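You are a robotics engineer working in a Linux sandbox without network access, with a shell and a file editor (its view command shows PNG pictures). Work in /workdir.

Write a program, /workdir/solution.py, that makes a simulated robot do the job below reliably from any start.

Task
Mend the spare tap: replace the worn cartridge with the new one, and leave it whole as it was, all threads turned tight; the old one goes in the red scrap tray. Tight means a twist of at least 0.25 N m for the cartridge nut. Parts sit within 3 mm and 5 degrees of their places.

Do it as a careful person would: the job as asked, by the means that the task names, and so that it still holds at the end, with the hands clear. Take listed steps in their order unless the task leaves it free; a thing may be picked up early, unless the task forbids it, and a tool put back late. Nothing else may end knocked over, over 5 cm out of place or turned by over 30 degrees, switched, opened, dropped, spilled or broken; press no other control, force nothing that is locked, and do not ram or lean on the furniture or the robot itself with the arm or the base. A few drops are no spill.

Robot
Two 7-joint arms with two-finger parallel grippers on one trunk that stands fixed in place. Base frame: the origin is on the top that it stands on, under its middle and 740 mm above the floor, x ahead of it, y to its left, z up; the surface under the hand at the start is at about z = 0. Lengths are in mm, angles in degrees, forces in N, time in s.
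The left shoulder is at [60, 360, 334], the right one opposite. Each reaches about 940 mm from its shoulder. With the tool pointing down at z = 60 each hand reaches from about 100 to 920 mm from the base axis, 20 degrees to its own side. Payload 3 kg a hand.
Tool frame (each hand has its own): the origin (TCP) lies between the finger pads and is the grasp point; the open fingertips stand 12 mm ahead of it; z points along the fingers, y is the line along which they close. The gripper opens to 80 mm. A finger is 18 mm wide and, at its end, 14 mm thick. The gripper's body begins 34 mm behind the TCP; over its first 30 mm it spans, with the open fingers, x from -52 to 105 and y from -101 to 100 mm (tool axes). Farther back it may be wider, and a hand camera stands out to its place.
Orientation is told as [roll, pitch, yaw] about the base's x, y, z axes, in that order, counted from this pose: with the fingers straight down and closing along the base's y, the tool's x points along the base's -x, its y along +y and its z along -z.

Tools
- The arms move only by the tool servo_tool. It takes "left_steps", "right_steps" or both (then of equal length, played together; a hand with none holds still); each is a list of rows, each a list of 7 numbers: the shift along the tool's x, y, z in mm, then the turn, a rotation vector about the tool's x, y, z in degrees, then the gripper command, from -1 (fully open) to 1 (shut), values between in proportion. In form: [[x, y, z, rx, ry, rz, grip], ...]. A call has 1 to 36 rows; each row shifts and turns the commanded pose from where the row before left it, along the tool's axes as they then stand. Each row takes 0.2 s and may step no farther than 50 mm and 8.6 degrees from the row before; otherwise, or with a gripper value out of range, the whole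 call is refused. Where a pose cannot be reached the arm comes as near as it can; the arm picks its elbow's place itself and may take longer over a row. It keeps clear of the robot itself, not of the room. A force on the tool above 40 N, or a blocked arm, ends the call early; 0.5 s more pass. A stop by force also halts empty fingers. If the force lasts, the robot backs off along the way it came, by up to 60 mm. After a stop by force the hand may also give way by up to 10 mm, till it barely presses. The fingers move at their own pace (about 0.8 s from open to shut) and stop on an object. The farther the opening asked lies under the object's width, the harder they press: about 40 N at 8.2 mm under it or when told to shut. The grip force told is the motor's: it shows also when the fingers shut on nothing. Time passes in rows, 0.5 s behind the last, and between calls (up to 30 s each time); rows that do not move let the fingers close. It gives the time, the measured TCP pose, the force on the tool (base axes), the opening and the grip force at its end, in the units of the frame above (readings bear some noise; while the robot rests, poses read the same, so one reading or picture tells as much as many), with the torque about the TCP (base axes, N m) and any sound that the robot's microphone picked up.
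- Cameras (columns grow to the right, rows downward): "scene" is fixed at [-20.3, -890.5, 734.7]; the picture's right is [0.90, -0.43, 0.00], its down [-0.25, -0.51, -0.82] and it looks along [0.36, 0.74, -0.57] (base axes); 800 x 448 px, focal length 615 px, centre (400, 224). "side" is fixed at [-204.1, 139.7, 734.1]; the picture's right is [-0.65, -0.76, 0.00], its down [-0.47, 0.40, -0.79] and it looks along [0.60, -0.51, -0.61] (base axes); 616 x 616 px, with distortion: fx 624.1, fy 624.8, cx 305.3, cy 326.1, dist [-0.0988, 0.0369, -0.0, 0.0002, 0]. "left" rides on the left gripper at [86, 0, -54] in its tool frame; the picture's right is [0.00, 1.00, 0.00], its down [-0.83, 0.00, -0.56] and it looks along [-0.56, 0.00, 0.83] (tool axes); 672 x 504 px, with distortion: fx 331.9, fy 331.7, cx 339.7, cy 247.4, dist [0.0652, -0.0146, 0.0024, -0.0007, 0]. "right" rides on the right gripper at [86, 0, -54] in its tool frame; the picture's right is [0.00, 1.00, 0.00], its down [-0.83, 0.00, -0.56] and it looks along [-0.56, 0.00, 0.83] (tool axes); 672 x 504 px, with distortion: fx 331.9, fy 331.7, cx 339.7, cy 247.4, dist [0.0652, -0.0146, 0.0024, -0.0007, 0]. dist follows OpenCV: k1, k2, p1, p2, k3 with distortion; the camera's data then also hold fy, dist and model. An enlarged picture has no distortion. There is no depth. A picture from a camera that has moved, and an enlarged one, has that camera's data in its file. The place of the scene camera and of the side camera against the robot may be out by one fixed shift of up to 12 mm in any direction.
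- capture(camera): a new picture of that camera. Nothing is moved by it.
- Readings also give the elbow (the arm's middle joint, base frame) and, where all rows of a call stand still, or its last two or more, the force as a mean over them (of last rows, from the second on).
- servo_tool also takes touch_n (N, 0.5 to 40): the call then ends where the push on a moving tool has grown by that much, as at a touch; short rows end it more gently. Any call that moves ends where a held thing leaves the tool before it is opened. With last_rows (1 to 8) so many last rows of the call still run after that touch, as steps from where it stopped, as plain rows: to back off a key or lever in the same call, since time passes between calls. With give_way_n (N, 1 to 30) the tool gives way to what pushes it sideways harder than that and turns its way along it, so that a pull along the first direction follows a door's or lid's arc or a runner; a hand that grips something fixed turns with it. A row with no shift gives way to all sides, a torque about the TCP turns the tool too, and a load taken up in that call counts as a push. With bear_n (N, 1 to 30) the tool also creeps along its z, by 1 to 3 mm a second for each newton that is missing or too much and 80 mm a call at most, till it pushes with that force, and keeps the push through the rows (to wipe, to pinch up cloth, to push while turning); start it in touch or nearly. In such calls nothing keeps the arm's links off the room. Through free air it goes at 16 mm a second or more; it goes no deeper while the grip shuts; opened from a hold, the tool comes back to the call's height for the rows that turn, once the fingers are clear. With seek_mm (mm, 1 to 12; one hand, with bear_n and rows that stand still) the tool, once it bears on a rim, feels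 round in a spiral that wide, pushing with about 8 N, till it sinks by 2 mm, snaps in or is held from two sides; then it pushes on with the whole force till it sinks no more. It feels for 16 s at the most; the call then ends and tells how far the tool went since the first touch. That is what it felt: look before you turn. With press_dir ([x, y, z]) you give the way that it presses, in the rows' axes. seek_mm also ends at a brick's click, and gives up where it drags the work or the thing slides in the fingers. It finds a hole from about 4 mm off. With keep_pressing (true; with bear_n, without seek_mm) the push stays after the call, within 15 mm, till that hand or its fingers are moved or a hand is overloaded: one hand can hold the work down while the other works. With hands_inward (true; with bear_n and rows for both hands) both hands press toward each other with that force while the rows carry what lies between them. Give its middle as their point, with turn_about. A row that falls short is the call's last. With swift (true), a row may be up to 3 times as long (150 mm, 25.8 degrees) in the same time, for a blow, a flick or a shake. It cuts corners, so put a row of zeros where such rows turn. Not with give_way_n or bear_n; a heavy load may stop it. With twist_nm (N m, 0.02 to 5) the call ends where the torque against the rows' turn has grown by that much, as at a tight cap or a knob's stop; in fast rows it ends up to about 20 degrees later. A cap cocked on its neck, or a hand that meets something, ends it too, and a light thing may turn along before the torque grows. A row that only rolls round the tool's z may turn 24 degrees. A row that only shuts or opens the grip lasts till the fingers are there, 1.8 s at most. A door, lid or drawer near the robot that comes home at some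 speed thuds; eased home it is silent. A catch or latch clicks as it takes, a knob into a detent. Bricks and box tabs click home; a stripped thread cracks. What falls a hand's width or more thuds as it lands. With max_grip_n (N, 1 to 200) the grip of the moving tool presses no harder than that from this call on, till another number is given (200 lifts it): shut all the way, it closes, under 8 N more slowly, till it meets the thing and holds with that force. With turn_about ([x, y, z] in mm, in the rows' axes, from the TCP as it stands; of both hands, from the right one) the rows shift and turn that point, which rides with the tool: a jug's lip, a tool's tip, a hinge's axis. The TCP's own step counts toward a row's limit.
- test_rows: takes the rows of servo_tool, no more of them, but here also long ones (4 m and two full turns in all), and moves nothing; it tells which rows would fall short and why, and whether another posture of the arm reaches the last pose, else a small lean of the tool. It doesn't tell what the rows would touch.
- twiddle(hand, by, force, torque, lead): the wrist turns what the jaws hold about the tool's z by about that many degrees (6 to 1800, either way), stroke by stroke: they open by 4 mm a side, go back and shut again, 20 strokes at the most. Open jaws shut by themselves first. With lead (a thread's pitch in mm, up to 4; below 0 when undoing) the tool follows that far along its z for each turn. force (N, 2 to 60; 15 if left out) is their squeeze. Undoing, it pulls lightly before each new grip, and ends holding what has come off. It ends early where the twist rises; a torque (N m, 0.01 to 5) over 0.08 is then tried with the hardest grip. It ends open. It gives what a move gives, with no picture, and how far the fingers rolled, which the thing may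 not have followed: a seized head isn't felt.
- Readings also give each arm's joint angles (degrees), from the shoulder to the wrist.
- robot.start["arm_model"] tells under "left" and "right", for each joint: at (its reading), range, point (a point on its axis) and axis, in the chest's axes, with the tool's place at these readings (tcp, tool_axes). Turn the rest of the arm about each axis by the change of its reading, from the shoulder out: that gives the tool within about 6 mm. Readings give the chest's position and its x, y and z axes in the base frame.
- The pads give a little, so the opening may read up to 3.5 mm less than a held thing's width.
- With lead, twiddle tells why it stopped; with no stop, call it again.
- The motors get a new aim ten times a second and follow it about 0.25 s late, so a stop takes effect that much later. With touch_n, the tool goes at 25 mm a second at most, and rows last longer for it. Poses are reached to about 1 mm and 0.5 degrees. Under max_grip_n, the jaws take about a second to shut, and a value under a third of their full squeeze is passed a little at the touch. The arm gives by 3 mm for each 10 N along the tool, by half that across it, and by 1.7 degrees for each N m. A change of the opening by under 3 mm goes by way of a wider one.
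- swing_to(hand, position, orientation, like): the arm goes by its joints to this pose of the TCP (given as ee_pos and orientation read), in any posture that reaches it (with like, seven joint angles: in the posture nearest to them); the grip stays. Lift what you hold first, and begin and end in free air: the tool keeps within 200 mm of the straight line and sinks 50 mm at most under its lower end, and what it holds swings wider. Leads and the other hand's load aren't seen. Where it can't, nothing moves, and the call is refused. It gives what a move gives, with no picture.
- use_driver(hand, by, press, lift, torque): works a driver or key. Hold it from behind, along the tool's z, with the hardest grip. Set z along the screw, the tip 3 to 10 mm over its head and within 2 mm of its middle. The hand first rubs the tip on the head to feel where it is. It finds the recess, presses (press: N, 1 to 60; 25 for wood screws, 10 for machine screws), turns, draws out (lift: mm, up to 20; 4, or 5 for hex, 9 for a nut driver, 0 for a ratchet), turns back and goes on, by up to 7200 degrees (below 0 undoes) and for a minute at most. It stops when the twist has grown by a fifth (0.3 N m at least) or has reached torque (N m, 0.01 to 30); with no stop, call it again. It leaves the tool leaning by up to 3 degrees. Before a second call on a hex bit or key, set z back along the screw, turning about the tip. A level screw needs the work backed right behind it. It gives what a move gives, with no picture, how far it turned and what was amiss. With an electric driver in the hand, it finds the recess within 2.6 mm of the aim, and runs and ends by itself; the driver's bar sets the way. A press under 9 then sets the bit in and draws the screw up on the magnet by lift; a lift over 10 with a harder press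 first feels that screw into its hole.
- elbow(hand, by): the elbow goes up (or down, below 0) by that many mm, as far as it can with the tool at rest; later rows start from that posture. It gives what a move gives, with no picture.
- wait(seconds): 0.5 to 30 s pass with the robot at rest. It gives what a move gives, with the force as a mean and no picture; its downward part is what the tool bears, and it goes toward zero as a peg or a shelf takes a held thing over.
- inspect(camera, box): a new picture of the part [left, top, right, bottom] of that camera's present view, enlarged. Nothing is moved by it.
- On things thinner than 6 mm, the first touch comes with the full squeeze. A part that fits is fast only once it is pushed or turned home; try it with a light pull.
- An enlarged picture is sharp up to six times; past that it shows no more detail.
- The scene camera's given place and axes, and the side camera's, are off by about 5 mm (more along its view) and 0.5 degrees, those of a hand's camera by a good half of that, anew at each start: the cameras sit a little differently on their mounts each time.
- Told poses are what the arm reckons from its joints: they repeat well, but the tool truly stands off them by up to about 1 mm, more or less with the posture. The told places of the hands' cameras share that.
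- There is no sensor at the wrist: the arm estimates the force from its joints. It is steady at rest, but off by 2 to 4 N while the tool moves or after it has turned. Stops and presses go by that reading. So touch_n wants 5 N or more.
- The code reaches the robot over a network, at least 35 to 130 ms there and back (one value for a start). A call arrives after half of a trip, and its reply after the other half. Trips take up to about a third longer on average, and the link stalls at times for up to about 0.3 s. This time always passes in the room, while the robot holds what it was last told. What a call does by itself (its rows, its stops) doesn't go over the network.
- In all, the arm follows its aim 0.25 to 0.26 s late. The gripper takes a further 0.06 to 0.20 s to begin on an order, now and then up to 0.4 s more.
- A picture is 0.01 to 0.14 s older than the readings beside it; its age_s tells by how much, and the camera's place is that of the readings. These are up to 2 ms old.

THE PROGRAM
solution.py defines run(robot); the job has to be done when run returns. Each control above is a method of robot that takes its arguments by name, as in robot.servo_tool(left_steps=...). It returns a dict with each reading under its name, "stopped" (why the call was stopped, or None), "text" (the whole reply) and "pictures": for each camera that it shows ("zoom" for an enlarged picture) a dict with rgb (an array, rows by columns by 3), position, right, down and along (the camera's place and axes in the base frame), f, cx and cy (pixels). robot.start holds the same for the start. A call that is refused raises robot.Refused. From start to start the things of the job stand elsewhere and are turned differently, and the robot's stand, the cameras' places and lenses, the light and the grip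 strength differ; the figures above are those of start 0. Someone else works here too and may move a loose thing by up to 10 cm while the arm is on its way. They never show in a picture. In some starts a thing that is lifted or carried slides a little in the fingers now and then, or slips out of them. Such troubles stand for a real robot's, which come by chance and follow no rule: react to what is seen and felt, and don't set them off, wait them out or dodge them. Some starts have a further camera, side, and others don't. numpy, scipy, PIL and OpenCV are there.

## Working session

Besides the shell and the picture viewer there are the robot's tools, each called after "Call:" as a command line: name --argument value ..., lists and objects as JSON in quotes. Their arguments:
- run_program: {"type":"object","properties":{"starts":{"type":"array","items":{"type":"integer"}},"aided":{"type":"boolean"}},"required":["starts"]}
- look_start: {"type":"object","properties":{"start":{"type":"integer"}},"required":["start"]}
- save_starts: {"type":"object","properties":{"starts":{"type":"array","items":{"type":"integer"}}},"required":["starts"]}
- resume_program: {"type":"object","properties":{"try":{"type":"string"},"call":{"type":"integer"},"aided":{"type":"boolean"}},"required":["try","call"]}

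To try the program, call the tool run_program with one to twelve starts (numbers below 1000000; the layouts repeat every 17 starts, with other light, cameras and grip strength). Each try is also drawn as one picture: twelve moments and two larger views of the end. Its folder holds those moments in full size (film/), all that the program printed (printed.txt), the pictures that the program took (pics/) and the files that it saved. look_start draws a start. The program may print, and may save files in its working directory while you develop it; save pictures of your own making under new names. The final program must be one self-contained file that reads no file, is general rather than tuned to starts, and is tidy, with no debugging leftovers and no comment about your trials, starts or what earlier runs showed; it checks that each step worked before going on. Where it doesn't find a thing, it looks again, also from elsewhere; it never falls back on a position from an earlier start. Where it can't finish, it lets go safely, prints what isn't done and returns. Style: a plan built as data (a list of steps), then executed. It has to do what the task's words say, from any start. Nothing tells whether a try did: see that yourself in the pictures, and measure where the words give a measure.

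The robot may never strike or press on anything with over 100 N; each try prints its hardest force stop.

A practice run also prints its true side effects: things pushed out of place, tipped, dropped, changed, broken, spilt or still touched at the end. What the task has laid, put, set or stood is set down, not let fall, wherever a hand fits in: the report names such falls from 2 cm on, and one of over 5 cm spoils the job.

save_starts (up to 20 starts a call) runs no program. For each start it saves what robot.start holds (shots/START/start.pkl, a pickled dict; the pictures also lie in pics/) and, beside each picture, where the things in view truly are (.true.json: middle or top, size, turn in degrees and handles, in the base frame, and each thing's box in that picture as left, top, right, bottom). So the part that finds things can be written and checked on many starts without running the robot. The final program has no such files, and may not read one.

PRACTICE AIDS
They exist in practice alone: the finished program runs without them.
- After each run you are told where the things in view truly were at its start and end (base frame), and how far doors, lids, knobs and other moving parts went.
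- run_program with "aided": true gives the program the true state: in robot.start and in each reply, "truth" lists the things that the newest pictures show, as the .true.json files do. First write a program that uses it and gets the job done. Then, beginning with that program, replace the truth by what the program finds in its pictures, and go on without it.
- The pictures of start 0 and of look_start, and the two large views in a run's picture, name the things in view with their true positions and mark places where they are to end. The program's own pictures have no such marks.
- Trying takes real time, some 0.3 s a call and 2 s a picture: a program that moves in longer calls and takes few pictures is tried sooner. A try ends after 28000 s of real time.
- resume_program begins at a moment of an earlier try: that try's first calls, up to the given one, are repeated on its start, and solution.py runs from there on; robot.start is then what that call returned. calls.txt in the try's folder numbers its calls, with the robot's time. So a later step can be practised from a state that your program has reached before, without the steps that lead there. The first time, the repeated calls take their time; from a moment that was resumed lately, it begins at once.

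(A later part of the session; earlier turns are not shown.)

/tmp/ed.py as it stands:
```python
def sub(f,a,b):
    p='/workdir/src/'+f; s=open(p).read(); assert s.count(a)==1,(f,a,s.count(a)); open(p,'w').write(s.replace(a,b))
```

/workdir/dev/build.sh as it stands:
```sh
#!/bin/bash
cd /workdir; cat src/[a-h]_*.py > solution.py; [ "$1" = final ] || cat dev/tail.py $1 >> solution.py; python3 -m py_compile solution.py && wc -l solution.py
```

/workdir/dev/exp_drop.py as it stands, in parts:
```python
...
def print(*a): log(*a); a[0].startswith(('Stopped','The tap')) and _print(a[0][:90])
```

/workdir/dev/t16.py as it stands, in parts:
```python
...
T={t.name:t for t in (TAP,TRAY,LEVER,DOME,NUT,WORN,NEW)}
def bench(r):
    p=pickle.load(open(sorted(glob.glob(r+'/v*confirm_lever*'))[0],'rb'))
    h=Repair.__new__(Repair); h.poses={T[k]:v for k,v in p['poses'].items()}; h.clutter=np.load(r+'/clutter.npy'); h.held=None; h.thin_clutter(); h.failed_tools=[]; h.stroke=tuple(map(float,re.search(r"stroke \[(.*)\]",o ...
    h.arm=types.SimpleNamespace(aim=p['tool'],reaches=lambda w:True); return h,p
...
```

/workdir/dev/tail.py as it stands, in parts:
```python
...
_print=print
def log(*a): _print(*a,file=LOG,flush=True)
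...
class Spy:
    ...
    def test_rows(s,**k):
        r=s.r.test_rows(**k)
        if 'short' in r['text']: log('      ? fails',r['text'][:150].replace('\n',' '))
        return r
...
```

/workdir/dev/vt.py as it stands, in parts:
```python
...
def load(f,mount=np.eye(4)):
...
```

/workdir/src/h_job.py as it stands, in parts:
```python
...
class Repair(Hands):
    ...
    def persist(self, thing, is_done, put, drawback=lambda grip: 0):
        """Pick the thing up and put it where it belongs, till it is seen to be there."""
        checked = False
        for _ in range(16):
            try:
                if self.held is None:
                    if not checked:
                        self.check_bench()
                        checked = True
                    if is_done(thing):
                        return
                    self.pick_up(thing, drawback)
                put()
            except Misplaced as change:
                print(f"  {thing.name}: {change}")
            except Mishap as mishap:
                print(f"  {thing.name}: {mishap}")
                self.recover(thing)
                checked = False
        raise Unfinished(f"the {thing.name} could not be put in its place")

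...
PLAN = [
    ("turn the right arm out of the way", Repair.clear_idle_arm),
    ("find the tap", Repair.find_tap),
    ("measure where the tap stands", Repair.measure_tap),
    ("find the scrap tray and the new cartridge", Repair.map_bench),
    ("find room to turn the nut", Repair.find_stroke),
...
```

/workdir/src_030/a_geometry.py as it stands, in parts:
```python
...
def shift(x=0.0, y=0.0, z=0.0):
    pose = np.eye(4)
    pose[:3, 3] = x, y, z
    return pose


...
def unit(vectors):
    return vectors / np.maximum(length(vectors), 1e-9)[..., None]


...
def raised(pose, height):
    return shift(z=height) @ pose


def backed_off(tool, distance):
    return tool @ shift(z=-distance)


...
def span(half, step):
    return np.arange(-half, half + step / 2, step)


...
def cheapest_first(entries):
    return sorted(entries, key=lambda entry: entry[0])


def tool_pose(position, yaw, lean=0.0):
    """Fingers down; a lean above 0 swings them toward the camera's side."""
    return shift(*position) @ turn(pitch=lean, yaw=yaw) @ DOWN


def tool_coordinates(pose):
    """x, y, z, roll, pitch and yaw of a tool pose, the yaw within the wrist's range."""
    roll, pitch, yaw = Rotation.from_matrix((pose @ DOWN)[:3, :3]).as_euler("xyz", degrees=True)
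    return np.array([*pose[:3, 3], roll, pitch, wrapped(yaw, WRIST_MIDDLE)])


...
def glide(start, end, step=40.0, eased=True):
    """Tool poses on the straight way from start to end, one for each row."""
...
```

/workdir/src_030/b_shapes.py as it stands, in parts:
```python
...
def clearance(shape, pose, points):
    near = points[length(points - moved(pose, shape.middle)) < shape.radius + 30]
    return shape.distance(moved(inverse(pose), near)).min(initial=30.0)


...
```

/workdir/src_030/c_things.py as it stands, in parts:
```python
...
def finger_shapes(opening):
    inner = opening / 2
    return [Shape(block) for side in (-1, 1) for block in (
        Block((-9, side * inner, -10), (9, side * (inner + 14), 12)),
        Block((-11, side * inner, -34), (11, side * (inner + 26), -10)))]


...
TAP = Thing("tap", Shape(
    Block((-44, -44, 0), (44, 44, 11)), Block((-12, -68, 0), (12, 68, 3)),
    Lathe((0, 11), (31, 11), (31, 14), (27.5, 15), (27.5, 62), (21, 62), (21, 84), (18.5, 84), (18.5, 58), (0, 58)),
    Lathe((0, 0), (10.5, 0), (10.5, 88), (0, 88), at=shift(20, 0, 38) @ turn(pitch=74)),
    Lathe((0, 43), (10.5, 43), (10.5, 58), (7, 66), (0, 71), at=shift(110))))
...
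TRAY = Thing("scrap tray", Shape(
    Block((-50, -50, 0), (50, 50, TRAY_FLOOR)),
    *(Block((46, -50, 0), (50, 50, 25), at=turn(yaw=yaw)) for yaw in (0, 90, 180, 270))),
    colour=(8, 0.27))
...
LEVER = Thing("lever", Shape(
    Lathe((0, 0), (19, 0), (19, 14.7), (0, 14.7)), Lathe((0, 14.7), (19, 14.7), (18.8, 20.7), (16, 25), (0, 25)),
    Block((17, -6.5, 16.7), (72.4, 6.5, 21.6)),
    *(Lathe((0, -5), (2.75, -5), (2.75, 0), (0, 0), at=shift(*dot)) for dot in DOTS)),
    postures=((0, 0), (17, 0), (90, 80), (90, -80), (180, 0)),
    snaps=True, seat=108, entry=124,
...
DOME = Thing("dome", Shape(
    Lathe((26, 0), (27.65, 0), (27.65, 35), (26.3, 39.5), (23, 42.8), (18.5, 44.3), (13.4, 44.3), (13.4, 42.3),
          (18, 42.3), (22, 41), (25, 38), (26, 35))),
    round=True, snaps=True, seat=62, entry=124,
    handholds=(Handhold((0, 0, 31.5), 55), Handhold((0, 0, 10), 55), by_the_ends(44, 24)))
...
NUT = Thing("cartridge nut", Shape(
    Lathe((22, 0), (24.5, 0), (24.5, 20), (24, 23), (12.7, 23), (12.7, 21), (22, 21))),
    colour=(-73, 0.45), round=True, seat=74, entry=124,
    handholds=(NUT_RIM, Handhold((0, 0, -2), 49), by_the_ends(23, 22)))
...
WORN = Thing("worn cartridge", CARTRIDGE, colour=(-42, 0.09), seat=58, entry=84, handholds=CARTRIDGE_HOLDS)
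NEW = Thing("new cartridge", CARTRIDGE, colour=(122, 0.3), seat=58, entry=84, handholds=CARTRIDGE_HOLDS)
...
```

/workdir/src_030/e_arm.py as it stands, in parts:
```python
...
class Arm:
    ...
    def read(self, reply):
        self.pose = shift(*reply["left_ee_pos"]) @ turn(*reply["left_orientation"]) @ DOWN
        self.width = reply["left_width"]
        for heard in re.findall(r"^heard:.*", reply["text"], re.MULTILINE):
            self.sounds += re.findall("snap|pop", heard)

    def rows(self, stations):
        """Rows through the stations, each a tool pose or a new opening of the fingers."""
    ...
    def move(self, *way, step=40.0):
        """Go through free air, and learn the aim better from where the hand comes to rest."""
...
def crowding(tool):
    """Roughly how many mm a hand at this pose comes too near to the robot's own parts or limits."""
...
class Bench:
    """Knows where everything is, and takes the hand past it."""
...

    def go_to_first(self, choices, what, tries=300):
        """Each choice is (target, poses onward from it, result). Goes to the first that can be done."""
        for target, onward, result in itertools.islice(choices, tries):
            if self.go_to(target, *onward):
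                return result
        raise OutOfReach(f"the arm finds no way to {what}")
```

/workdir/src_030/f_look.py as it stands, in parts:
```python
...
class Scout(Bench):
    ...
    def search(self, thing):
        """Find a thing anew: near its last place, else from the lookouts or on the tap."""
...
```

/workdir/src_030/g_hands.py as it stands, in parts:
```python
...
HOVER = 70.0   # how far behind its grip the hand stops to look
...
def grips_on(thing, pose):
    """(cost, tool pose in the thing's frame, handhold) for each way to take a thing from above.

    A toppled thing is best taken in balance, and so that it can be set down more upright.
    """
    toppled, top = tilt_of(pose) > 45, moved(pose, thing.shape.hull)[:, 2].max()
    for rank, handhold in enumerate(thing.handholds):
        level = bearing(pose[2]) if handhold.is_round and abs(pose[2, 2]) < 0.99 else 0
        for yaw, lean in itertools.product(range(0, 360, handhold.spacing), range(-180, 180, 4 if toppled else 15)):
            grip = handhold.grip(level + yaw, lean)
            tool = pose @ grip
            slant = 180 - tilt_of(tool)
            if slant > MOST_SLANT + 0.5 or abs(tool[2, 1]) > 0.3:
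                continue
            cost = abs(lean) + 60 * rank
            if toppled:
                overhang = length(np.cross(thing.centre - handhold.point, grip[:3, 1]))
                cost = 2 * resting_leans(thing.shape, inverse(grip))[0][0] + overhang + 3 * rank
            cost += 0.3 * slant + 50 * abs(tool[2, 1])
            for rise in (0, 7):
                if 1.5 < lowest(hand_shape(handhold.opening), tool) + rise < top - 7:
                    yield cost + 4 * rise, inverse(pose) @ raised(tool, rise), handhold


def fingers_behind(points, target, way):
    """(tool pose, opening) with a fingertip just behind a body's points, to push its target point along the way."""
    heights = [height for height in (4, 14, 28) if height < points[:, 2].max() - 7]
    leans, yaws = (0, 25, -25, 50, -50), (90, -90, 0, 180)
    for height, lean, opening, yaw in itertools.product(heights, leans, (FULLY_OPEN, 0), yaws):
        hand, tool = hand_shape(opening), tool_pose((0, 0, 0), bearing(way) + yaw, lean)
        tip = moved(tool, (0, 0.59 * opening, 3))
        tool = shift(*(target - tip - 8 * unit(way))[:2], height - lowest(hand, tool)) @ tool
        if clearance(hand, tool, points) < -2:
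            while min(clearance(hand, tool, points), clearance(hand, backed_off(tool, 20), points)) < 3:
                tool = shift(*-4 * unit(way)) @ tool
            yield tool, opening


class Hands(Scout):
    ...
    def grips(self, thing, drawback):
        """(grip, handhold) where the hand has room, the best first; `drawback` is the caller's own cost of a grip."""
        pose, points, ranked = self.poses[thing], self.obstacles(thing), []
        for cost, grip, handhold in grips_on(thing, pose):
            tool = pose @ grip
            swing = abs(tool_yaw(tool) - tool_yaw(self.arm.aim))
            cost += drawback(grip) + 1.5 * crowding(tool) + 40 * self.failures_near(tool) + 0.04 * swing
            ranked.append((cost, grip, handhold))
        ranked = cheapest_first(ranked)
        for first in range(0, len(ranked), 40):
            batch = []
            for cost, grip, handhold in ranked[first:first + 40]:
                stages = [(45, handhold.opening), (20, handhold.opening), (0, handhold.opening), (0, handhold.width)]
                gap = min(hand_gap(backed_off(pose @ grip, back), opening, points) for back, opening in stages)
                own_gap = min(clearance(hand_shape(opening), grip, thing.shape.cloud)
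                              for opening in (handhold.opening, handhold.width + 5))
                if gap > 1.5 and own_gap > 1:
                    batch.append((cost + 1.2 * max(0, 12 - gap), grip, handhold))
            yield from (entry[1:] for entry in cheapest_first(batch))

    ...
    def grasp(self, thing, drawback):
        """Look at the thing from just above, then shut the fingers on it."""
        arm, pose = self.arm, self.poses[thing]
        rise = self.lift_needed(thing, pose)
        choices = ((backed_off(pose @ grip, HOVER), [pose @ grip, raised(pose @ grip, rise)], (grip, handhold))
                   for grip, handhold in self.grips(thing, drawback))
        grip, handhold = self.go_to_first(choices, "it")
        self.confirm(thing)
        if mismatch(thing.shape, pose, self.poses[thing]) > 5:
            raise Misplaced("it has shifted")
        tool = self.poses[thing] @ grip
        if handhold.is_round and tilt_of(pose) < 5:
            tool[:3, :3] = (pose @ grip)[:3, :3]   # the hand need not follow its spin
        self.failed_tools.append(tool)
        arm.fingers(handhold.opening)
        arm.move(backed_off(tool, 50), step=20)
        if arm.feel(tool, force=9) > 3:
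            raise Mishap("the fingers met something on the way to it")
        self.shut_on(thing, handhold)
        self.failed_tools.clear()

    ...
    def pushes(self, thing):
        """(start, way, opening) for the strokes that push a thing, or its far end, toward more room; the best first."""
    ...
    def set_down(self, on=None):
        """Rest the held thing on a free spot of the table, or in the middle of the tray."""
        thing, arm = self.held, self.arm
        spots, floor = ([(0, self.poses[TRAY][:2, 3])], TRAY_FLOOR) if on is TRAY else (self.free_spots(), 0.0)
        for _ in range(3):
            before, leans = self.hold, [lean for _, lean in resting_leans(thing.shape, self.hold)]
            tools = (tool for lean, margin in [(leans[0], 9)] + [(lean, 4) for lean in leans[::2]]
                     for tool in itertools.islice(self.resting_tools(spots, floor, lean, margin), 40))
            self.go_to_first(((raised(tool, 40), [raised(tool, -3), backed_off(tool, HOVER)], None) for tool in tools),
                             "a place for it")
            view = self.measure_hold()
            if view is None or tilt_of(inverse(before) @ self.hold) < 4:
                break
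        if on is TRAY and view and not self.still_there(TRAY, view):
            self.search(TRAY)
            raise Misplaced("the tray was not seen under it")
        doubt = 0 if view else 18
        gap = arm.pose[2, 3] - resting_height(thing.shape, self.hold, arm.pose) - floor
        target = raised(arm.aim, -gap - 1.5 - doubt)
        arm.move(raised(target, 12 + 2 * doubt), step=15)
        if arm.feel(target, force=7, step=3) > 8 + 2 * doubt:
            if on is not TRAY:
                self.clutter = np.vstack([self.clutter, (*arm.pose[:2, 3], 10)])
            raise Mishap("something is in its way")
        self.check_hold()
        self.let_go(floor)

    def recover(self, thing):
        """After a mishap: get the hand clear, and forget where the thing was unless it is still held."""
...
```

View /workdir/dev/o31.png

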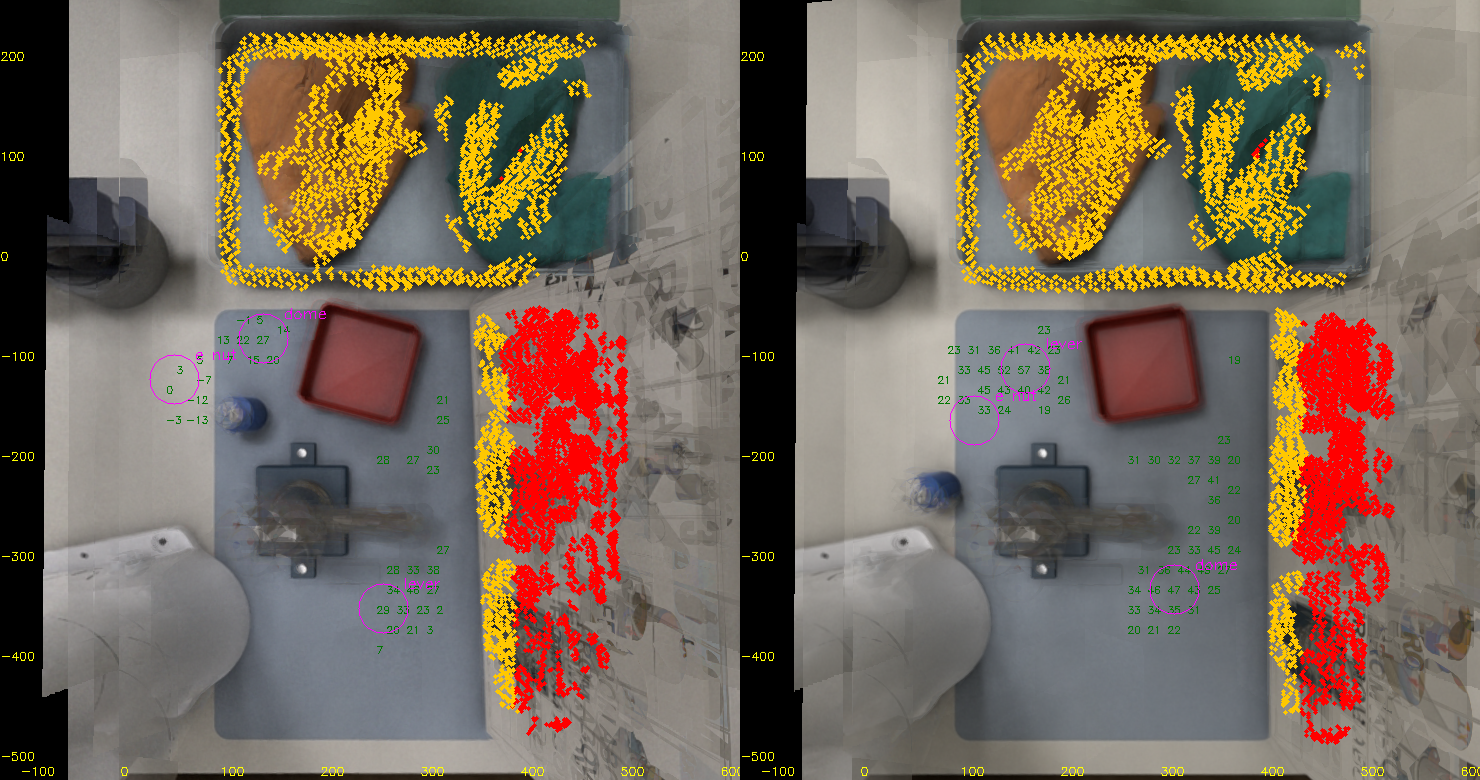

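```bash
cd /workdir; awk '{print $0}' runs/030_start81/calls.txt | sed -n '1,3p' | cut -c1-150; grep -v test_rows runs/030_start81/calls.txt | awk -F'[ :]+' '{print}' | sed -n '225,262p' | cut -c1-60 | tr '\n' '|'; awk '/found cartridge nut/{n++} n==1' runs/030_start81/log.txt | head -24 | cut -c15-170
```

```text
1 4.1 s swing_to
2 6.2 s swing_to
3 7.0 s servo_tool
264 429.9 s servo_tool|265 430.9 s servo_tool|266 434.1 s servo_tool|267 435.3 s servo_tool|268 436.7 s servo_tool|270 440.9 s servo_tool|271 441.0 s inspect|273 443.1 s servo_tool|274 445.9 s servo_tool|275 447.3 s servo_tool|276 448.3 s servo_tool|277 449.9 s servo_tool|278 451.3 s servo_tool|279 451.4 s inspect|281 459.9 s servo_tool|282 461.5 s servo_tool|283 461.6 s inspect|287 466.8 s servo_tool|288 466.9 s inspect|289 468.1 s servo_tool|290 469.1 s servo_tool|291 472.3 s servo_tool|292 473.7 s servo_tool|293 474.9 s servo_tool|294 476.3 s servo_tool|295 479.7 s servo_tool|296 480.7 s servo_tool|298 484.2 s servo_tool|299 484.3 s inspect|301 488.5 s servo_tool|302 488.6 s inspect|304 494.0 s servo_tool|305 494.1 s inspect|307 499.4 s servo_tool|308 499.5 s inspect|310 513.5 s servo_tool|311 515.3 s servo_tool|312 515.5 s inspect|ridge nut [-36.5, -99.9, 0.0] yaw -119.8 tilt 0.0
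left hand would fall short: row 3, 4, 5, 6 (row 3: the arm would meet the robot's body; short by 177.0 mm and 24.0 degrees; another posture of the arm
left hand would fall short: row 4, 5, 6, 7, 8 (row 4: the arm would meet the robot's body; short by 48.0 mm and 7.0 degrees; another posture of the ar
left hand would fall short: row 3, 4, 5, 6 (row 3: the arm would meet the robot's body; short by 177.0 mm and 28.0 degrees; another posture of the arm
left hand would fall short: row 4, 5, 6, 7, 8 (row 4: the arm would meet the robot's body; short by 59.0 mm and 9.0 degrees; another posture of the ar
left hand would fall short: row 3, 4, 5, 6 (row 3: the arm would meet the other arm; short by 187.0 mm and 36.0 degrees; another posture of the arm re
left hand would fall short: row 5, 7, 8 (row 5: the arm would meet the robot's body; short by 47.0 mm and 0.0 degrees; another posture of the arm reac
left hand would fall short: row 3, 4, 5, 6 (row 3: the arm would meet the robot's body; short by 139.0 mm and 14.0 degrees; no clear posture reaches t
left hand would fall short: row 5, 6, 7, 8 (row 5: the arm would meet the robot's body; short by 121.0 mm and 0.0 degrees; no clear posture reaches th
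left hand would fall short: row 3, 4, 5, 6 (row 3: the arm would meet the robot's body; short by 145.0 mm and 18.0 degrees; no clear posture reaches t
left hand would fall short: row 4, 5, 6, 7, 8 (row 4: the arm would meet the robot's body; short by 13.0 mm and 2.0 degrees; no clear posture reaches 
left hand would fall short: row 3, 4, 5, 6, 7, 8 (row 3: the arm would meet the other arm; short by 53.0 mm and 23.0 degrees; no clear posture reaches
left hand would fall short: row 7, 8, 9, 10 (row 7: the arm would meet the robot's body; short by 127.0 mm and 0.0 degrees; no clear posture reaches t
left hand would fall short: row 3, 4, 5, 6 (row 3: the arm would meet the robot's body; short by 120.0 mm and 24.0 degrees; no clear posture reaches t
left hand would fall short: row 5, 6, 7, 8 (row 5: the arm would meet the robot's body; short by 104.0 mm and 0.0 degrees; no clear posture reaches th
left hand would fall short: row 4, 5, 6, 7, 8 (row 4: the arm would meet the robot's body; short by 12.0 mm and 6.0 degrees; no clear posture reaches 
left hand would fall short: row 7, 8, 9, 10 (row 7: the arm would meet the robot's body; short by 127.0 mm and 0.0 degrees; no clear posture reaches t
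left hand would fall short: row 3, 4, 5, 6 (row 3: the arm would meet the robot's body; short by 117.0 mm and 29.0 degrees; no clear posture reaches t
left hand would fall short: row 5, 6, 7, 8 (row 5: the arm would meet the robot's body; short by 96.0 mm and 0.0 degrees; no clear posture reaches the
left hand would fall short: row 2, 3, 4, 5, 6 (row 2: the arm would meet the other arm; short by 28.0 mm and 7.0 degrees; another posture of the arm r
left hand would fall short: row 5, 7, 8 (row 5: the arm would meet the robot's body; short by 51.0 mm and 0.0 degrees; another posture of the arm reac
left hand would fall short: row 9, 10 (row 9: the arm would meet the robot's body; short by 70.0 mm and 0.0 degrees; no clear posture reaches the last
left hand would fall short: row 11, 12 (row 11: the arm would meet the robot's body; short by 70.0 mm and 0.0 degrees; no clear posture reaches the la
left hand would fall short: row 4, 5, 6, 7, 8 (row 4: the arm would meet the robot's body; short by 29.0 mm and 13.0 degrees; no clear posture reaches
```

```bash
cd /workdir; cat > dev/exp_probe.py <<'E'

def run(robot):
    b=Bench(robot); arm=b.arm
    arm.move(tool_pose((170,-130,330),-40), tool_pose((100,-130,200),-40))
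    def t(way):
        st=[]
        for s,e in zip([arm.aim,*way],way): st+=glide(s,e,eased=False)[::-6][::-1]
        x=robot.test_rows(left_steps=arm.rows(st)[0])['text']
        if 'short' not in x: return 'ok'
        m=re.search(r'\(row (\d+): (.*?); short by (\S+) mm',x)
        return '%s%d/%s'%('B' if 'body' in m[2] else 'A' if 'other' in m[2] else 'L',len(st)-int(m[1]),m[3][:-2])
    for lean in (15,23,30,38,45):
        out=[]
        for yaw in (-30,-45,-60,-75):
            g=tool_pose((-36,-100,18.5),yaw,lean)
            mid=tool_pose((40,-140,90),yaw,lean/2)
            out.append('%d: %s %s c%d/%d'%(yaw,t([mid,raised(g,50),g]),t([mid,backed_off(g,70)]),crowding(g),crowding(backed_off(g,70))))
        _print(lean,' | '.join(out))
E
dev/build.sh dev/exp_probe.py
```

```text
1772 solution.py
```

Call:
resume_program --try "030_start81" --call 299 --aided true

```text
start 81: the program ran to its end; ended at 492 s after 41 calls; force stops 0; side effects: none; picture: runs/031_start81/film.png
truly, at the start (base frame, mm): new cartridge middle [131.0, -156.0, 33.0], turned -28.0 degrees; tap dome middle [185.0, -250.0, 84.0], turned -90.0 degrees; spare tap lever middle [213.0, -250.0, 121.0], turned -90.0 degrees; red scrap tray top [244.0, -107.0, 4.0], turned 75.0 degrees; leaflet middle [454.0, -254.0, 133.0], turned -88.0 degrees; pink baby bottle middle [340.0, -601.0, 53.0], turned -105.0 degrees; teal baby t-shirt middle [389.0, 98.0, 25.0], its own corners (two of the hem, then the upper outer ends) [[440.0, 158.0, 6.0], [434.0, 133.0, 5.0], [473.0, 80.0, 9.0], [373.0, 136.0, 10.0]], the middle of its top edge [341.0, 92.0, 9.0], 29% lying open; blue baby bottle middle [250.0, -601.0, 53.0], turned -80.0 degrees; yellow baby bottle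 middle [160.0, -601.0, 53.0], turned -70.0 degrees; laundry tray middle [305.0, 95.0, 18.0], turned -90.0 degrees; scrap tray middle [244.0, -107.0, 13.0], turned -105.0 degrees
truly, at the end (base frame, mm): new cartridge middle [184.0, -251.0, 91.0], turned -90.0 degrees; cartridge nut middle [-35.0, -101.0, 12.0], turned 33.0 degrees; tap dome middle [144.0, -79.0, 22.0], turned -150.0 degrees; spare tap lever middle [277.0, -374.0, 13.0], turned -150.0 degrees; worn cartridge middle [244.0, -105.0, 37.0], turned -90.0 degrees; red scrap tray top [244.0, -107.0, 4.0], turned 75.0 degrees; scrap tray middle [244.0, -107.0, 13.0], turned -105.0 degrees; orange baby t-shirt middle [215.0, 108.0, 23.0], its own corners (two of the hem, then the upper outer ends) [[218.0, 94.0, 9.0], [225.0, 112.0, 5.0], [157.0, 169.0, 5.0], [295.0, 114.0, 5.0]], the middle of its top edge [203.0, 9.0, 6.0], 29% lying open; laundry tray middle [305.0, 95.0, 18.0], turned -90.0 degrees; leaflet middle [454.0, -254.0, 133.0], turned -88.0 degrees; teal baby t-shirt middle [389.0, 98.0, 25.0], its own corners (two of the hem, then the upper outer ends) [[440.0, 158.0, 6.0], [434.0, 133.0, 5.0], [473.0, 80.0, 9.0], [373.0, 136.0, 10.0]], the middle of its top edge [341.0, 92.0, 9.0], 29% lying open
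15 -30: B1/10 ok c35/17 | -45: B0/50 ok c8/0 | -60: B1/11 ok c0/0 | -75: B1/11 ok c4/2
23 -30: B0/48 ok c30/3 | -45: ok ok c3/0 | -60: ok A0/26 c0/0 | -75: A1/30 A0/50 c3/0
30 -30: B0/45 ok c26/0 | -45: B0/36 ok c0/6 | -60: A1/43 A0/40 c0/26 | -75: A1/83 A0/65 c1/29
38 -30: B0/41 ok c21/0 | -45: B0/34 ok c0/27 | -60: A1/68 A0/47 c16/56 | -75: A2/8 A1/8 c19/61
45 -30: B0/42 ok c17/0 | -45: B0/34 ok c12/40 | -60: A1/77 A0/51 c34/79 | -75: A2/16 A1/16 c37/85
```

```bash
cd /workdir; cat > /tmp/e.py <<'E'
exec(open('/workdir/dev/ed.py').read())
sub('g_hands.py','''        for yaw, lean in itertools.product(range(0, 360, handhold.spacing), range(-180, 180, 4 if toppled else 15)):
''','''        for yaw, lean in itertools.product(range(0, 360, handhold.spacing), span(180, 4 if toppled else 7.5)[1:]):
''')
sub('g_hands.py','''                tool = shift(*-4 * unit(way)) @ tool
            yield tool, opening
''','''                tool = shift(*-4 * unit(way)) @ tool
            if any(clearance(finger, tool, points) < 15 for finger in finger_shapes(opening)):
                yield tool, opening
''')
sub('g_hands.py','''            ranked.append((cost, grip, handhold))
        ranked = cheapest_first(ranked)
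''','''            if crowding(tool) < 45:
                ranked.append((cost, grip, handhold))
        ranked = cheapest_first(ranked)
''')
sub('g_hands.py','''        grip, handhold = self.go_to_first(choices, "it")
''','''        grip, handhold = self.go_to_first(choices, "it")
''')
sub('h_job.py','''        checked = False
        for _ in range(16):
''','''        checked, out_of_reach = False, 0
        for _ in range(16):
''')
sub('h_job.py','''                self.recover(thing)
                checked = False
''','''                out_of_reach = out_of_reach + 1 if isinstance(mishap, OutOfReach) else 0
                if out_of_reach == 3:
                    break
                self.recover(thing)
                checked = False
''')
E
python3 /tmp/e.py; cat > dev/t32.py <<'E'
import sys; sys.path.insert(0,'/workdir/dev')
from t26 import *
h,p=bench('/workdir/runs/030_start81')
p=pickle.load(open(sorted(glob.glob('/workdir/runs/030_start81/v0*confirm_cartridge_nut*'))[2],'rb'))
h.poses={T[k]:v for k,v in p['poses'].items()}
for t,xy in ((NUT,(-36,-100)),(NUT,(-10,-190)),(LEVER,(270,-450)),(LEVER,(190,-400)),(DOME,(70,-40))):
    old=h.poses[t]; h.poses[t]=shift(*(np.array(xy)-old[:2,3]))@old; t0=time.time()
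    L=list(h.grips(t,lambda g:0)); C=[tool_coordinates(h.poses[t]@g) for g,_ in L]
    print(t.name,xy,len(L),'%.0fs'%(time.time()-t0),[i for i,c in enumerate(C) if abs(c[4]-22.5)<1 and -62<c[5]<-43][:3],[(int(c[4]),int(c[5]),int(crowding(h.poses[t]@g))) for c,(g,_) in list(zip(C,L))[:5]],'pushes',len(list(h.pushes(t))),'%.0fs'%(time.time()-t0))
    h.poses[t]=old
E
python3 dev/t32.py
```

```text
cartridge nut (-36, -100) 338 3s [37, 111] [(7, -155, 0), (-7, -245, 0), (-7, -260, 0), (7, -65, 0), (-7, 24, 0)] pushes 441 59s
cartridge nut (-10, -190) 319 3s [] [(0, -200, 0), (0, -110, 0), (0, -95, 0), (0, -50, 0), (0, -80, 1)] pushes 330 43s
lever (270, -450) 58 1s [] [(14, -254, 10), (-14, -74, 10), (14, -239, 12), (-14, -59, 12), (15, -224, 18)] pushes 0 52s
lever (190, -400) 31 1s [] [(-7, -239, 24), (0, -239, 31), (0, -59, 34), (0, -224, 39), (-7, -224, 34)] pushes 0 46s
dome (70, -40) 203 6s [] [(15, 14, 0), (15, -90, 4), (15, 29, 4), (-15, -150, 4), (22, -90, 0)] pushes 21 73s
```

```bash
cd /workdir; cat > /tmp/e.py <<'E'
exec(open('/workdir/dev/ed.py').read())
sub('e_arm.py','tries=300','tries=130')
sub('g_hands.py','''            self.go_to_first(((raised(tool, 40), [raised(tool, -3), backed_off(tool, HOVER)], None) for tool in tools),
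                             "a place for it")
''','''            choices = ((raised(tool, 40), [raised(tool, -3), backed_off(tool, HOVER)], None) for tool in tools)
            self.go_to_first(choices, "a place for it", tries=300)
''')
E
python3 /tmp/e.py; dev/build.sh
```

```text
1759 solution.py
```

Call:
run_program --starts '[81,98,101,115,118]' --aided false

```text
start 81: the program ran to its end; ended at 805 s after 503 calls; force stops 0; side effects: none; picture: runs/032_start81/film.png
truly, at the start (base frame, mm): new cartridge middle [131.0, -156.0, 33.0], turned -28.0 degrees; tap dome middle [185.0, -250.0, 84.0], turned -90.0 degrees; spare tap lever middle [213.0, -250.0, 121.0], turned -90.0 degrees; red scrap tray top [244.0, -107.0, 4.0], turned 75.0 degrees; leaflet middle [454.0, -254.0, 133.0], turned -88.0 degrees; pink baby bottle middle [340.0, -601.0, 53.0], turned -105.0 degrees; teal baby t-shirt middle [389.0, 98.0, 25.0], its own corners (two of the hem, then the upper outer ends) [[440.0, 158.0, 6.0], [434.0, 133.0, 5.0], [473.0, 80.0, 9.0], [373.0, 136.0, 10.0]], the middle of its top edge [341.0, 92.0, 9.0], 29% lying open; blue baby bottle middle [250.0, -601.0, 53.0], turned -80.0 degrees; yellow baby bottle middle [160.0, -601.0, 53.0], turned -70.0 degrees; laundry tray middle [305.0, 95.0, 18.0], turned -90.0 degrees; scrap tray middle [244.0, -107.0, 13.0], turned -105.0 degrees
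truly, at the end (base frame, mm): new cartridge middle [184.0, -250.0, 91.0], turned -89.0 degrees; tap dome middle [185.0, -250.0, 84.0], turned 73.0 degrees; spare tap lever middle [213.0, -250.0, 121.0], turned -90.0 degrees; worn cartridge middle [243.0, -107.0, 37.0], turned -90.0 degrees; red scrap tray top [244.0, -107.0, 4.0], turned 75.0 degrees; leaflet middle [454.0, -254.0, 133.0], turned -88.0 degrees; scrap tray middle [244.0, -107.0, 13.0], turned -105.0 degrees; orange baby t-shirt middle [215.0, 108.0, 23.0], its own corners (two of the hem, then the upper outer ends) [[218.0, 94.0, 9.0], [225.0, 112.0, 5.0], [157.0, 169.0, 5.0], [295.0, 114.0, 5.0]], the middle of its top edge [203.0, 9.0, 6.0], 29% lying open; laundry tray middle [305.0, 95.0, 18.0], turned -90.0 degrees; teal baby t-shirt middle [389.0, 98.0, 25.0], its own corners (two of the hem, then the upper outer ends) [[440.0, 158.0, 6.0], [434.0, 133.0, 5.0], [473.0, 80.0, 9.0], [373.0, 136.0, 10.0]], the middle of its top edge [341.0, 92.0, 9.0], 29% lying open
  dome: it is not seen in its place
    found dome [94.4, -67.8, 0.0] yaw -0.0 tilt 0.0
The tap is mended.

start 98: the program ran to its end; ended at 922 s after 574 calls; force stops 0; side effects: none; picture: runs/032_start98/film.png
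truly, at the start (base frame, mm): new cartridge middle [131.0, -156.0, 33.0], turned -28.0 degrees; tap dome middle [185.0, -250.0, 84.0], turned -90.0 degrees; spare tap lever middle [213.0, -250.0, 121.0], turned -90.0 degrees; red scrap tray top [244.0, -107.0, 4.0], turned 75.0 degrees; pink baby bottle middle [340.0, -601.0, 53.0], turned -105.0 degrees; leaflet middle [454.0, -254.0, 133.0], turned -88.0 degrees; blue baby bottle middle [250.0, -601.0, 53.0], turned -80.0 degrees; teal baby t-shirt middle [389.0, 98.0, 25.0], its own corners (two of the hem, then the upper outer ends) [[440.0, 158.0, 6.0], [434.0, 133.0, 5.0], [473.0, 80.0, 9.0], [373.0, 136.0, 10.0]], the middle of its top edge [341.0, 92.0, 9.0], 29% lying open
truly, at the end (base frame, mm): new cartridge middle [184.0, -250.0, 91.0], turned -90.0 degrees; tap dome middle [185.0, -250.0, 84.0], turned 131.0 degrees; spare tap lever middle [213.0, -250.0, 121.0], turned -91.0 degrees; worn cartridge middle [243.0, -106.0, 37.0], turned -92.0 degrees; red scrap tray top [244.0, -107.0, 4.0], turned 75.0 degrees; leaflet middle [454.0, -254.0, 133.0], turned -88.0 degrees; scrap tray middle [244.0, -107.0, 13.0], turned -105.0 degrees; orange baby t-shirt middle [215.0, 108.0, 23.0], its own corners (two of the hem, then the upper outer ends) [[218.0, 94.0, 9.0], [225.0, 112.0, 5.0], [157.0, 169.0, 5.0], [295.0, 114.0, 5.0]], the middle of its top edge [203.0, 9.0, 6.0], 29% lying open; laundry tray middle [305.0, 95.0, 18.0], turned -90.0 degrees; teal baby t-shirt middle [389.0, 98.0, 25.0], its own corners (two of the hem, then the upper outer ends) [[440.0, 158.0, 6.0], [434.0, 133.0, 5.0], [473.0, 80.0, 9.0], [373.0, 136.0, 10.0]], the middle of its top edge [341.0, 92.0, 9.0], 29% lying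 open
  cartridge nut: stopped in row 1 (left hand): the held thing left the tool; the commanded pose is now the mea
    found cartridge nut [184.6, -250.6, 83.6] yaw 180.0 tilt 11.2
  new cartridge: the fingers did not shut on it
    found new cartridge [76.9, -221.7, 0.0] yaw 71.9 tilt 0.0
    found new cartridge [264.9, -200.9, 0.0] yaw 50.6 tilt 0.0
The tap is mended.

start 101: the program ran to its end; ended at 866 s after 571 calls; force stops 0; side effects: none; picture: runs/032_start101/film.png
truly, at the start (base frame, mm): new cartridge middle [86.0, -229.0, 33.0], turned 58.0 degrees; tap dome middle [185.0, -250.0, 84.0], turned -90.0 degrees; spare tap lever middle [213.0, -250.0, 121.0], turned -90.0 degrees; red scrap tray top [284.0, -107.0, 4.0], turned 99.0 degrees; leaflet middle [504.0, -265.0, 133.0], turned -90.0 degrees; pink baby bottle middle [340.0, -601.0, 53.0], turned -105.0 degrees; teal baby t-shirt middle [389.0, 98.0, 25.0], its own corners (two of the hem, then the upper outer ends) [[440.0, 158.0, 6.0], [434.0, 133.0, 5.0], [473.0, 80.0, 9.0], [373.0, 136.0, 10.0]], the middle of its top edge [341.0, 92.0, 9.0], 29% lying open; blue baby bottle middle [250.0, -601.0, 53.0], turned -80.0 degrees; scrap tray middle [284.0, -107.0, 13.0], turned -81.0 degrees; yellow baby bottle middle [160.0, -601.0, 53.0], turned -70.0 degrees; laundry tray middle [305.0, 95.0, 18.0], turned -90.0 degrees
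truly, at the end (base frame, mm): new cartridge middle [184.0, -250.0, 91.0], turned -90.0 degrees; tap dome middle [185.0, -250.0, 84.0], turned 102.0 degrees; spare tap lever middle [213.0, -250.0, 121.0], turned -90.0 degrees; worn cartridge middle [285.0, -106.0, 37.0], turned -90.0 degrees; red scrap tray top [284.0, -107.0, 4.0], turned 99.0 degrees; leaflet middle [504.0, -265.0, 133.0], turned -90.0 degrees; scrap tray middle [284.0, -107.0, 13.0], turned -81.0 degrees; teal baby t-shirt middle [389.0, 98.0, 25.0], its own corners (two of the hem, then the upper outer ends) [[440.0, 158.0, 6.0], [434.0, 133.0, 5.0], [473.0, 80.0, 9.0], [373.0, 136.0, 10.0]], the middle of its top edge [341.0, 92.0, 9.0], 29% lying open; laundry tray middle [305.0, 95.0, 18.0], turned -90.0 degrees; orange baby t-shirt middle [215.0, 108.0, 23.0], its own corners (two of the hem, then the upper outer ends) [[218.0, 94.0, 9.0], [225.0, 112.0, 5.0], [157.0, 169.0, 5.0], [295.0, 114.0, 5.0]], the middle of its top edge [203.0, 9.0, 6.0], 29% lying open
    found new cartridge [47.1, -157.0, 0.0] yaw 106.8 tilt 0.0
  new cartridge: it slipped out
    found new cartridge [55.3, -159.7, 0.0] yaw 112.1 tilt 0.0
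  cartridge nut: stopped in row 2 (left hand): the held thing left the tool; the commanded pose is now the mea
    found cartridge nut [130.8, -158.7, 0.0] yaw 59.9 tilt 0.0
The tap is mended.

start 115: the program ran to its end; ended at 749 s after 477 calls; force stops 0; side effects: none; picture: runs/032_start115/film.png
truly, at the start (base frame, mm): new cartridge middle [131.0, -156.0, 33.0], turned -28.0 degrees; tap dome middle [185.0, -250.0, 84.0], turned -90.0 degrees; spare tap lever middle [213.0, -250.0, 121.0], turned -90.0 degrees; red scrap tray top [244.0, -107.0, 4.0], turned 75.0 degrees; leaflet middle [454.0, -254.0, 133.0], turned -88.0 degrees; pink baby bottle middle [340.0, -601.0, 53.0], turned -105.0 degrees; teal baby t-shirt middle [389.0, 98.0, 25.0], its own corners (two of the hem, then the upper outer ends) [[440.0, 158.0, 6.0], [434.0, 133.0, 5.0], [473.0, 80.0, 9.0], [373.0, 136.0, 10.0]], the middle of its top edge [341.0, 92.0, 9.0], 29% lying open; blue baby bottle middle [250.0, -601.0, 53.0], turned -80.0 degrees; yellow baby bottle middle [160.0, -601.0, 53.0], turned -70.0 degrees; laundry tray middle [305.0, 95.0, 18.0], turned -90.0 degrees
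truly, at the end (base frame, mm): new cartridge middle [184.0, -250.0, 91.0], turned -89.0 degrees; tap dome middle [185.0, -250.0, 84.0], turned -26.0 degrees; spare tap lever middle [213.0, -250.0, 121.0], turned -90.0 degrees; worn cartridge middle [244.0, -106.0, 37.0], turned -91.0 degrees; red scrap tray top [244.0, -107.0, 4.0], turned 75.0 degrees; leaflet middle [454.0, -254.0, 133.0], turned -88.0 degrees; scrap tray middle [244.0, -107.0, 13.0], turned -105.0 degrees; orange baby t-shirt middle [215.0, 108.0, 23.0], its own corners (two of the hem, then the upper outer ends) [[218.0, 94.0, 9.0], [225.0, 112.0, 5.0], [157.0, 169.0, 5.0], [295.0, 114.0, 5.0]], the middle of its top edge [203.0, 9.0, 6.0], 29% lying open; teal baby t-shirt middle [389.0, 98.0, 25.0], its own corners (two of the hem, then the upper outer ends) [[440.0, 158.0, 6.0], [434.0, 133.0, 5.0], [473.0, 80.0, 9.0], [373.0, 136.0, 10.0]], the middle of its top edge [341.0, 92.0, 9.0], 29% lying open; laundry tray middle [305.0, 95.0, 18.0], turned -90.0 degrees
  dome: stopped in row 4 (left hand): the held thing left the tool; the commanded pose is now the measured one
    found dome [139.9, -72.6, 0.0] yaw 0.0 tilt 0.0
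The tap is mended.

start 118: the program ran to its end; ended at 847 s after 551 calls; force stops 0; side effects: none; picture: runs/032_start118/film.png
truly, at the start (base frame, mm): new cartridge middle [86.0, -229.0, 33.0], turned 58.0 degrees; tap dome middle [185.0, -250.0, 84.0], turned -90.0 degrees; spare tap lever middle [213.0, -250.0, 121.0], turned -90.0 degrees; red scrap tray top [284.0, -107.0, 4.0], turned 99.0 degrees; leaflet middle [504.0, -265.0, 133.0], turned -90.0 degrees; pink baby bottle middle [340.0, -601.0, 53.0], turned -105.0 degrees; teal baby t-shirt middle [389.0, 98.0, 25.0], its own corners (two of the hem, then the upper outer ends) [[440.0, 158.0, 6.0], [434.0, 133.0, 5.0], [473.0, 80.0, 9.0], [373.0, 136.0, 10.0]], the middle of its top edge [341.0, 92.0, 9.0], 29% lying open; blue baby bottle middle [250.0, -601.0, 53.0], turned -80.0 degrees; scrap tray middle [284.0, -107.0, 13.0], turned -81.0 degrees; laundry tray middle [305.0, 95.0, 18.0], turned -90.0 degrees; yellow baby bottle middle [160.0, -601.0, 53.0], turned -70.0 degrees
truly, at the end (base frame, mm): new cartridge middle [184.0, -250.0, 91.0], turned -90.0 degrees; tap dome middle [185.0, -250.0, 84.0], turned -67.0 degrees; spare tap lever middle [213.0, -250.0, 121.0], turned -90.0 degrees; worn cartridge middle [284.0, -108.0, 37.0], turned -90.0 degrees; red scrap tray top [284.0, -107.0, 4.0], turned 99.0 degrees; leaflet middle [504.0, -265.0, 133.0], turned -90.0 degrees; scrap tray middle [284.0, -107.0, 13.0], turned -81.0 degrees; teal baby t-shirt middle [389.0, 98.0, 25.0], its own corners (two of the hem, then the upper outer ends) [[440.0, 158.0, 6.0], [434.0, 133.0, 5.0], [473.0, 80.0, 9.0], [373.0, 136.0, 10.0]], the middle of its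 top edge [341.0, 92.0, 9.0], 29% lying open; laundry tray middle [305.0, 95.0, 18.0], turned -90.0 degrees; orange baby t-shirt middle [215.0, 108.0, 23.0], its own corners (two of the hem, then the upper outer ends) [[218.0, 94.0, 9.0], [225.0, 112.0, 5.0], [157.0, 169.0, 5.0], [295.0, 114.0, 5.0]], the middle of its top edge [203.0, 9.0, 6.0], 29% lying open
    found new cartridge [136.6, -159.7, 0.0] yaw 106.3 tilt 0.0
  dome: it is not where it was expected
    found dome [252.9, -371.1, 0.0] yaw 0.0 tilt 0.0
The tap is mended.
```

```bash
cd /workdir; for r in runs/032*; do grep -c "? fails" $r/log.txt; done | tr '\n' ' '; python3 - <<'E'
import pickle,glob,numpy as np,re
r='/workdir/runs/030_start81'
p=pickle.load(open(sorted(glob.glob(r+'/v0*confirm_cartridge_nut*'))[2],'rb'))
st=re.search(r"stroke \[(.*)\]",open(r+'/log.txt').read())[1].split()
open('/workdir/dev/exp_res.py','w').write('''

def restore(s):
    T={t.name:t for t in (TAP,TRAY,LEVER,DOME,NUT,WORN,NEW)}
    s.poses={T[k]:np.array(v) for k,v in %r.items()}
    s.eye.mount=np.array(%r); s.eye.cast=np.array(%r); s.stroke=%r; s.fast.add(NEW)
    s.clutter=np.array(%r,float)
PLAN[:10]=[('restore',restore)]
'''%({k:v.tolist() for k,v in p['poses'].items()},p['mount'].tolist(),p['cast'].tolist(),tuple(map(float,st)),np.load(r+'/clutter.npy').round().astype(int).tolist()))
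E
dev/build.sh dev/exp_res.py; cat dev/exp_drop.py
```

```text
52 8 47 10 26 1767 solution.py

# ======== dev only: let parts fall once each, to practise the recovery
_move=Arm.move; TODO=[]; RNG=[]
def move(s,*way,**k):
    j=JOB[0]
    if not RNG:
        RNG.append(np.random.default_rng(int(s.robot.start['pictures']['left']['rgb'].sum())))
        TODO.extend([[LEVER,DOME,NUT,WORN,NEW][i] for i in RNG[0].permutation(5)[:NDROP]])
    if j.held in TODO and sys._getframe(1).f_code.co_name=='go_to':
        t=j.held; TODO.remove(t)
        way=list(way[:-1]) if t is not NEW else [raised(s.aim,60)]
        _move(s,*way,**k)
        with suppress(Mishap): _move(s,raised(way[-1],10)@turn(pitch=RNG[0].choice([-1,1])*RNG[0].uniform(*TILT)))
        s.fingers(80); s.fingers(0)
        raise Mishap('TEST DROP at %s'%s.pose[:3,3].round())
    return _move(s,*way,**k)
Arm.move=move
NDROP=3; TILT=(5,25)
def print(*a): log(*a); a[0].startswith(('Stopped','The tap')) and _print(a[0][:90])
```

Call:
resume_program --try "030_start81" --call 296 --aided true

```text
start 81: the program crashed; ended at 481 s after 0 calls; force stops 0; side effects: none; picture: runs/033_start81/film.png
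truly, at the start (base frame, mm): new cartridge middle [131.0, -156.0, 33.0], turned -28.0 degrees; tap dome middle [185.0, -250.0, 84.0], turned -90.0 degrees; spare tap lever middle [213.0, -250.0, 121.0], turned -90.0 degrees; red scrap tray top [244.0, -107.0, 4.0], turned 75.0 degrees; leaflet middle [454.0, -254.0, 133.0], turned -88.0 degrees; pink baby bottle middle [340.0, -601.0, 53.0], turned -105.0 degrees; teal baby t-shirt middle [389.0, 98.0, 25.0], its own corners (two of the hem, then the upper outer ends) [[440.0, 158.0, 6.0], [434.0, 133.0, 5.0], [473.0, 80.0, 9.0], [373.0, 136.0, 10.0]], the middle of its top edge [341.0, 92.0, 9.0], 29% lying open; blue baby bottle middle [250.0, -601.0, 53.0], turned -80.0 degrees; yellow baby bottle middle [160.0, -601.0, 53.0], turned -70.0 degrees; laundry tray middle [305.0, 95.0, 18.0], turned -90.0 degrees; scrap tray middle [244.0, -107.0, 13.0], turned -105.0 degrees
truly, at the end (base frame, mm): new cartridge middle [184.0, -251.0, 91.0], turned -90.0 degrees; cartridge nut middle [-35.0, -101.0, 12.0], turned 33.0 degrees; tap dome middle [144.0, -79.0, 22.0], turned -150.0 degrees; spare tap lever middle [277.0, -374.0, 13.0], turned -150.0 degrees; worn cartridge middle [244.0, -105.0, 37.0], turned -90.0 degrees; red scrap tray top [244.0, -107.0, 4.0], turned 75.0 degrees; scrap tray middle [244.0, -107.0, 13.0], turned -105.0 degrees; orange baby t-shirt middle [215.0, 108.0, 23.0], its own corners (two of the hem, then the upper outer ends) [[218.0, 94.0, 9.0], [225.0, 112.0, 5.0], [157.0, 169.0, 5.0], [295.0, 114.0, 5.0]], the middle of its top edge [203.0, 9.0, 6.0], 29% lying open; laundry tray middle [305.0, 95.0, 18.0], turned -90.0 degrees; leaflet middle [454.0, -254.0, 133.0], turned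 -88.0 degrees; teal baby t-shirt middle [389.0, 98.0, 25.0], its own corners (two of the hem, then the upper outer ends) [[440.0, 158.0, 6.0], [434.0, 133.0, 5.0], [473.0, 80.0, 9.0], [373.0, 136.0, 10.0]], the middle of its top edge [341.0, 92.0, 9.0], 29% lying open
Traceback (most recent call last):
  File "solution.py", line 1759, in run
    _run(Spy(robot)); log('cpu',time.process_time())
    ~~~~^^^^^^^^^^^^
  File "solution.py", line 1692, in run
    repair = Repair(robot)
  File "solution.py", line 1449, in __init__
    super().__init__(robot)
    ~~~~~~~~~~~~~~~~^^^^^^^
  File "solution.py", line 1201, in __init__
    super().__init__(robot)
    ~~~~~~~~~~~~~~~~^^^^^^^
  File "solution.py", line 920, in __init__
    self.eye = Eye(self.arm)
               ~~~^^^^^^^^^^
  File "solution.py", line 449, in __init__
    self.first = View(self, arm.robot.start["pictures"]["left"], arm.pose, arm.width)
                            ~~~~~~~~~~~~~~~~~~~~~~~~~~~^^^^^^^^
KeyError: 'left'
```

```bash
cd /workdir; cat > /tmp/e.py <<'E'
exec(open('/workdir/dev/ed.py').read())
sub('d_vision.py','arm.robot.start["pictures"]["left"]','arm.robot.capture(camera="left")["pictures"]["left"]')
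E
python3 /tmp/e.py; dev/build.sh dev/exp_res.py
```

```text
1767 solution.py
```

Call:
resume_program --try "030_start81" --call 296 --aided true

```text
start 81: the program ran to its end; ended at 918 s after 1628 calls; force stops 0; side effects: none; picture: runs/034_start81/film.png
truly, at the start (base frame, mm): new cartridge middle [131.0, -156.0, 33.0], turned -28.0 degrees; tap dome middle [185.0, -250.0, 84.0], turned -90.0 degrees; spare tap lever middle [213.0, -250.0, 121.0], turned -90.0 degrees; red scrap tray top [244.0, -107.0, 4.0], turned 75.0 degrees; leaflet middle [454.0, -254.0, 133.0], turned -88.0 degrees; pink baby bottle middle [340.0, -601.0, 53.0], turned -105.0 degrees; teal baby t-shirt middle [389.0, 98.0, 25.0], its own corners (two of the hem, then the upper outer ends) [[440.0, 158.0, 6.0], [434.0, 133.0, 5.0], [473.0, 80.0, 9.0], [373.0, 136.0, 10.0]], the middle of its top edge [341.0, 92.0, 9.0], 29% lying open; blue baby bottle middle [250.0, -601.0, 53.0], turned -80.0 degrees; yellow baby bottle middle [160.0, -601.0, 53.0], turned -70.0 degrees; laundry tray middle [305.0, 95.0, 18.0], turned -90.0 degrees; scrap tray middle [244.0, -107.0, 13.0], turned -105.0 degrees
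truly, at the end (base frame, mm): new cartridge middle [184.0, -251.0, 91.0], turned -90.0 degrees; cartridge nut middle [-35.0, -101.0, 12.0], turned 33.0 degrees; tap dome middle [144.0, -79.0, 22.0], turned -150.0 degrees; spare tap lever middle [277.0, -374.0, 13.0], turned -150.0 degrees; worn cartridge middle [244.0, -105.0, 37.0], turned -90.0 degrees; red scrap tray top [244.0, -107.0, 4.0], turned 75.0 degrees; scrap tray middle [244.0, -107.0, 13.0], turned -105.0 degrees
  cartridge nut: it is not seen in its place
    found cartridge nut [-36.3, -99.9, 0.0] yaw -119.8 tilt 0.0
  cartridge nut: the arm finds no way to it
    found cartridge nut [-36.0, -100.2, 0.0] yaw 0.0 tilt 0.0
  cartridge nut: the arm finds no way to it
    found cartridge nut [-36.1, -100.0, 0.0] yaw -120.1 tilt 0.0
  cartridge nut: the arm finds no way to it
Stopped: the cartridge nut could not be put in its place. Not done: screw the cartridge nut tight; press the d
```

```bash
cd /workdir; dev/build.sh dev/exp_drop.py; cp -r src src_035
```

```text
1778 solution.py
```

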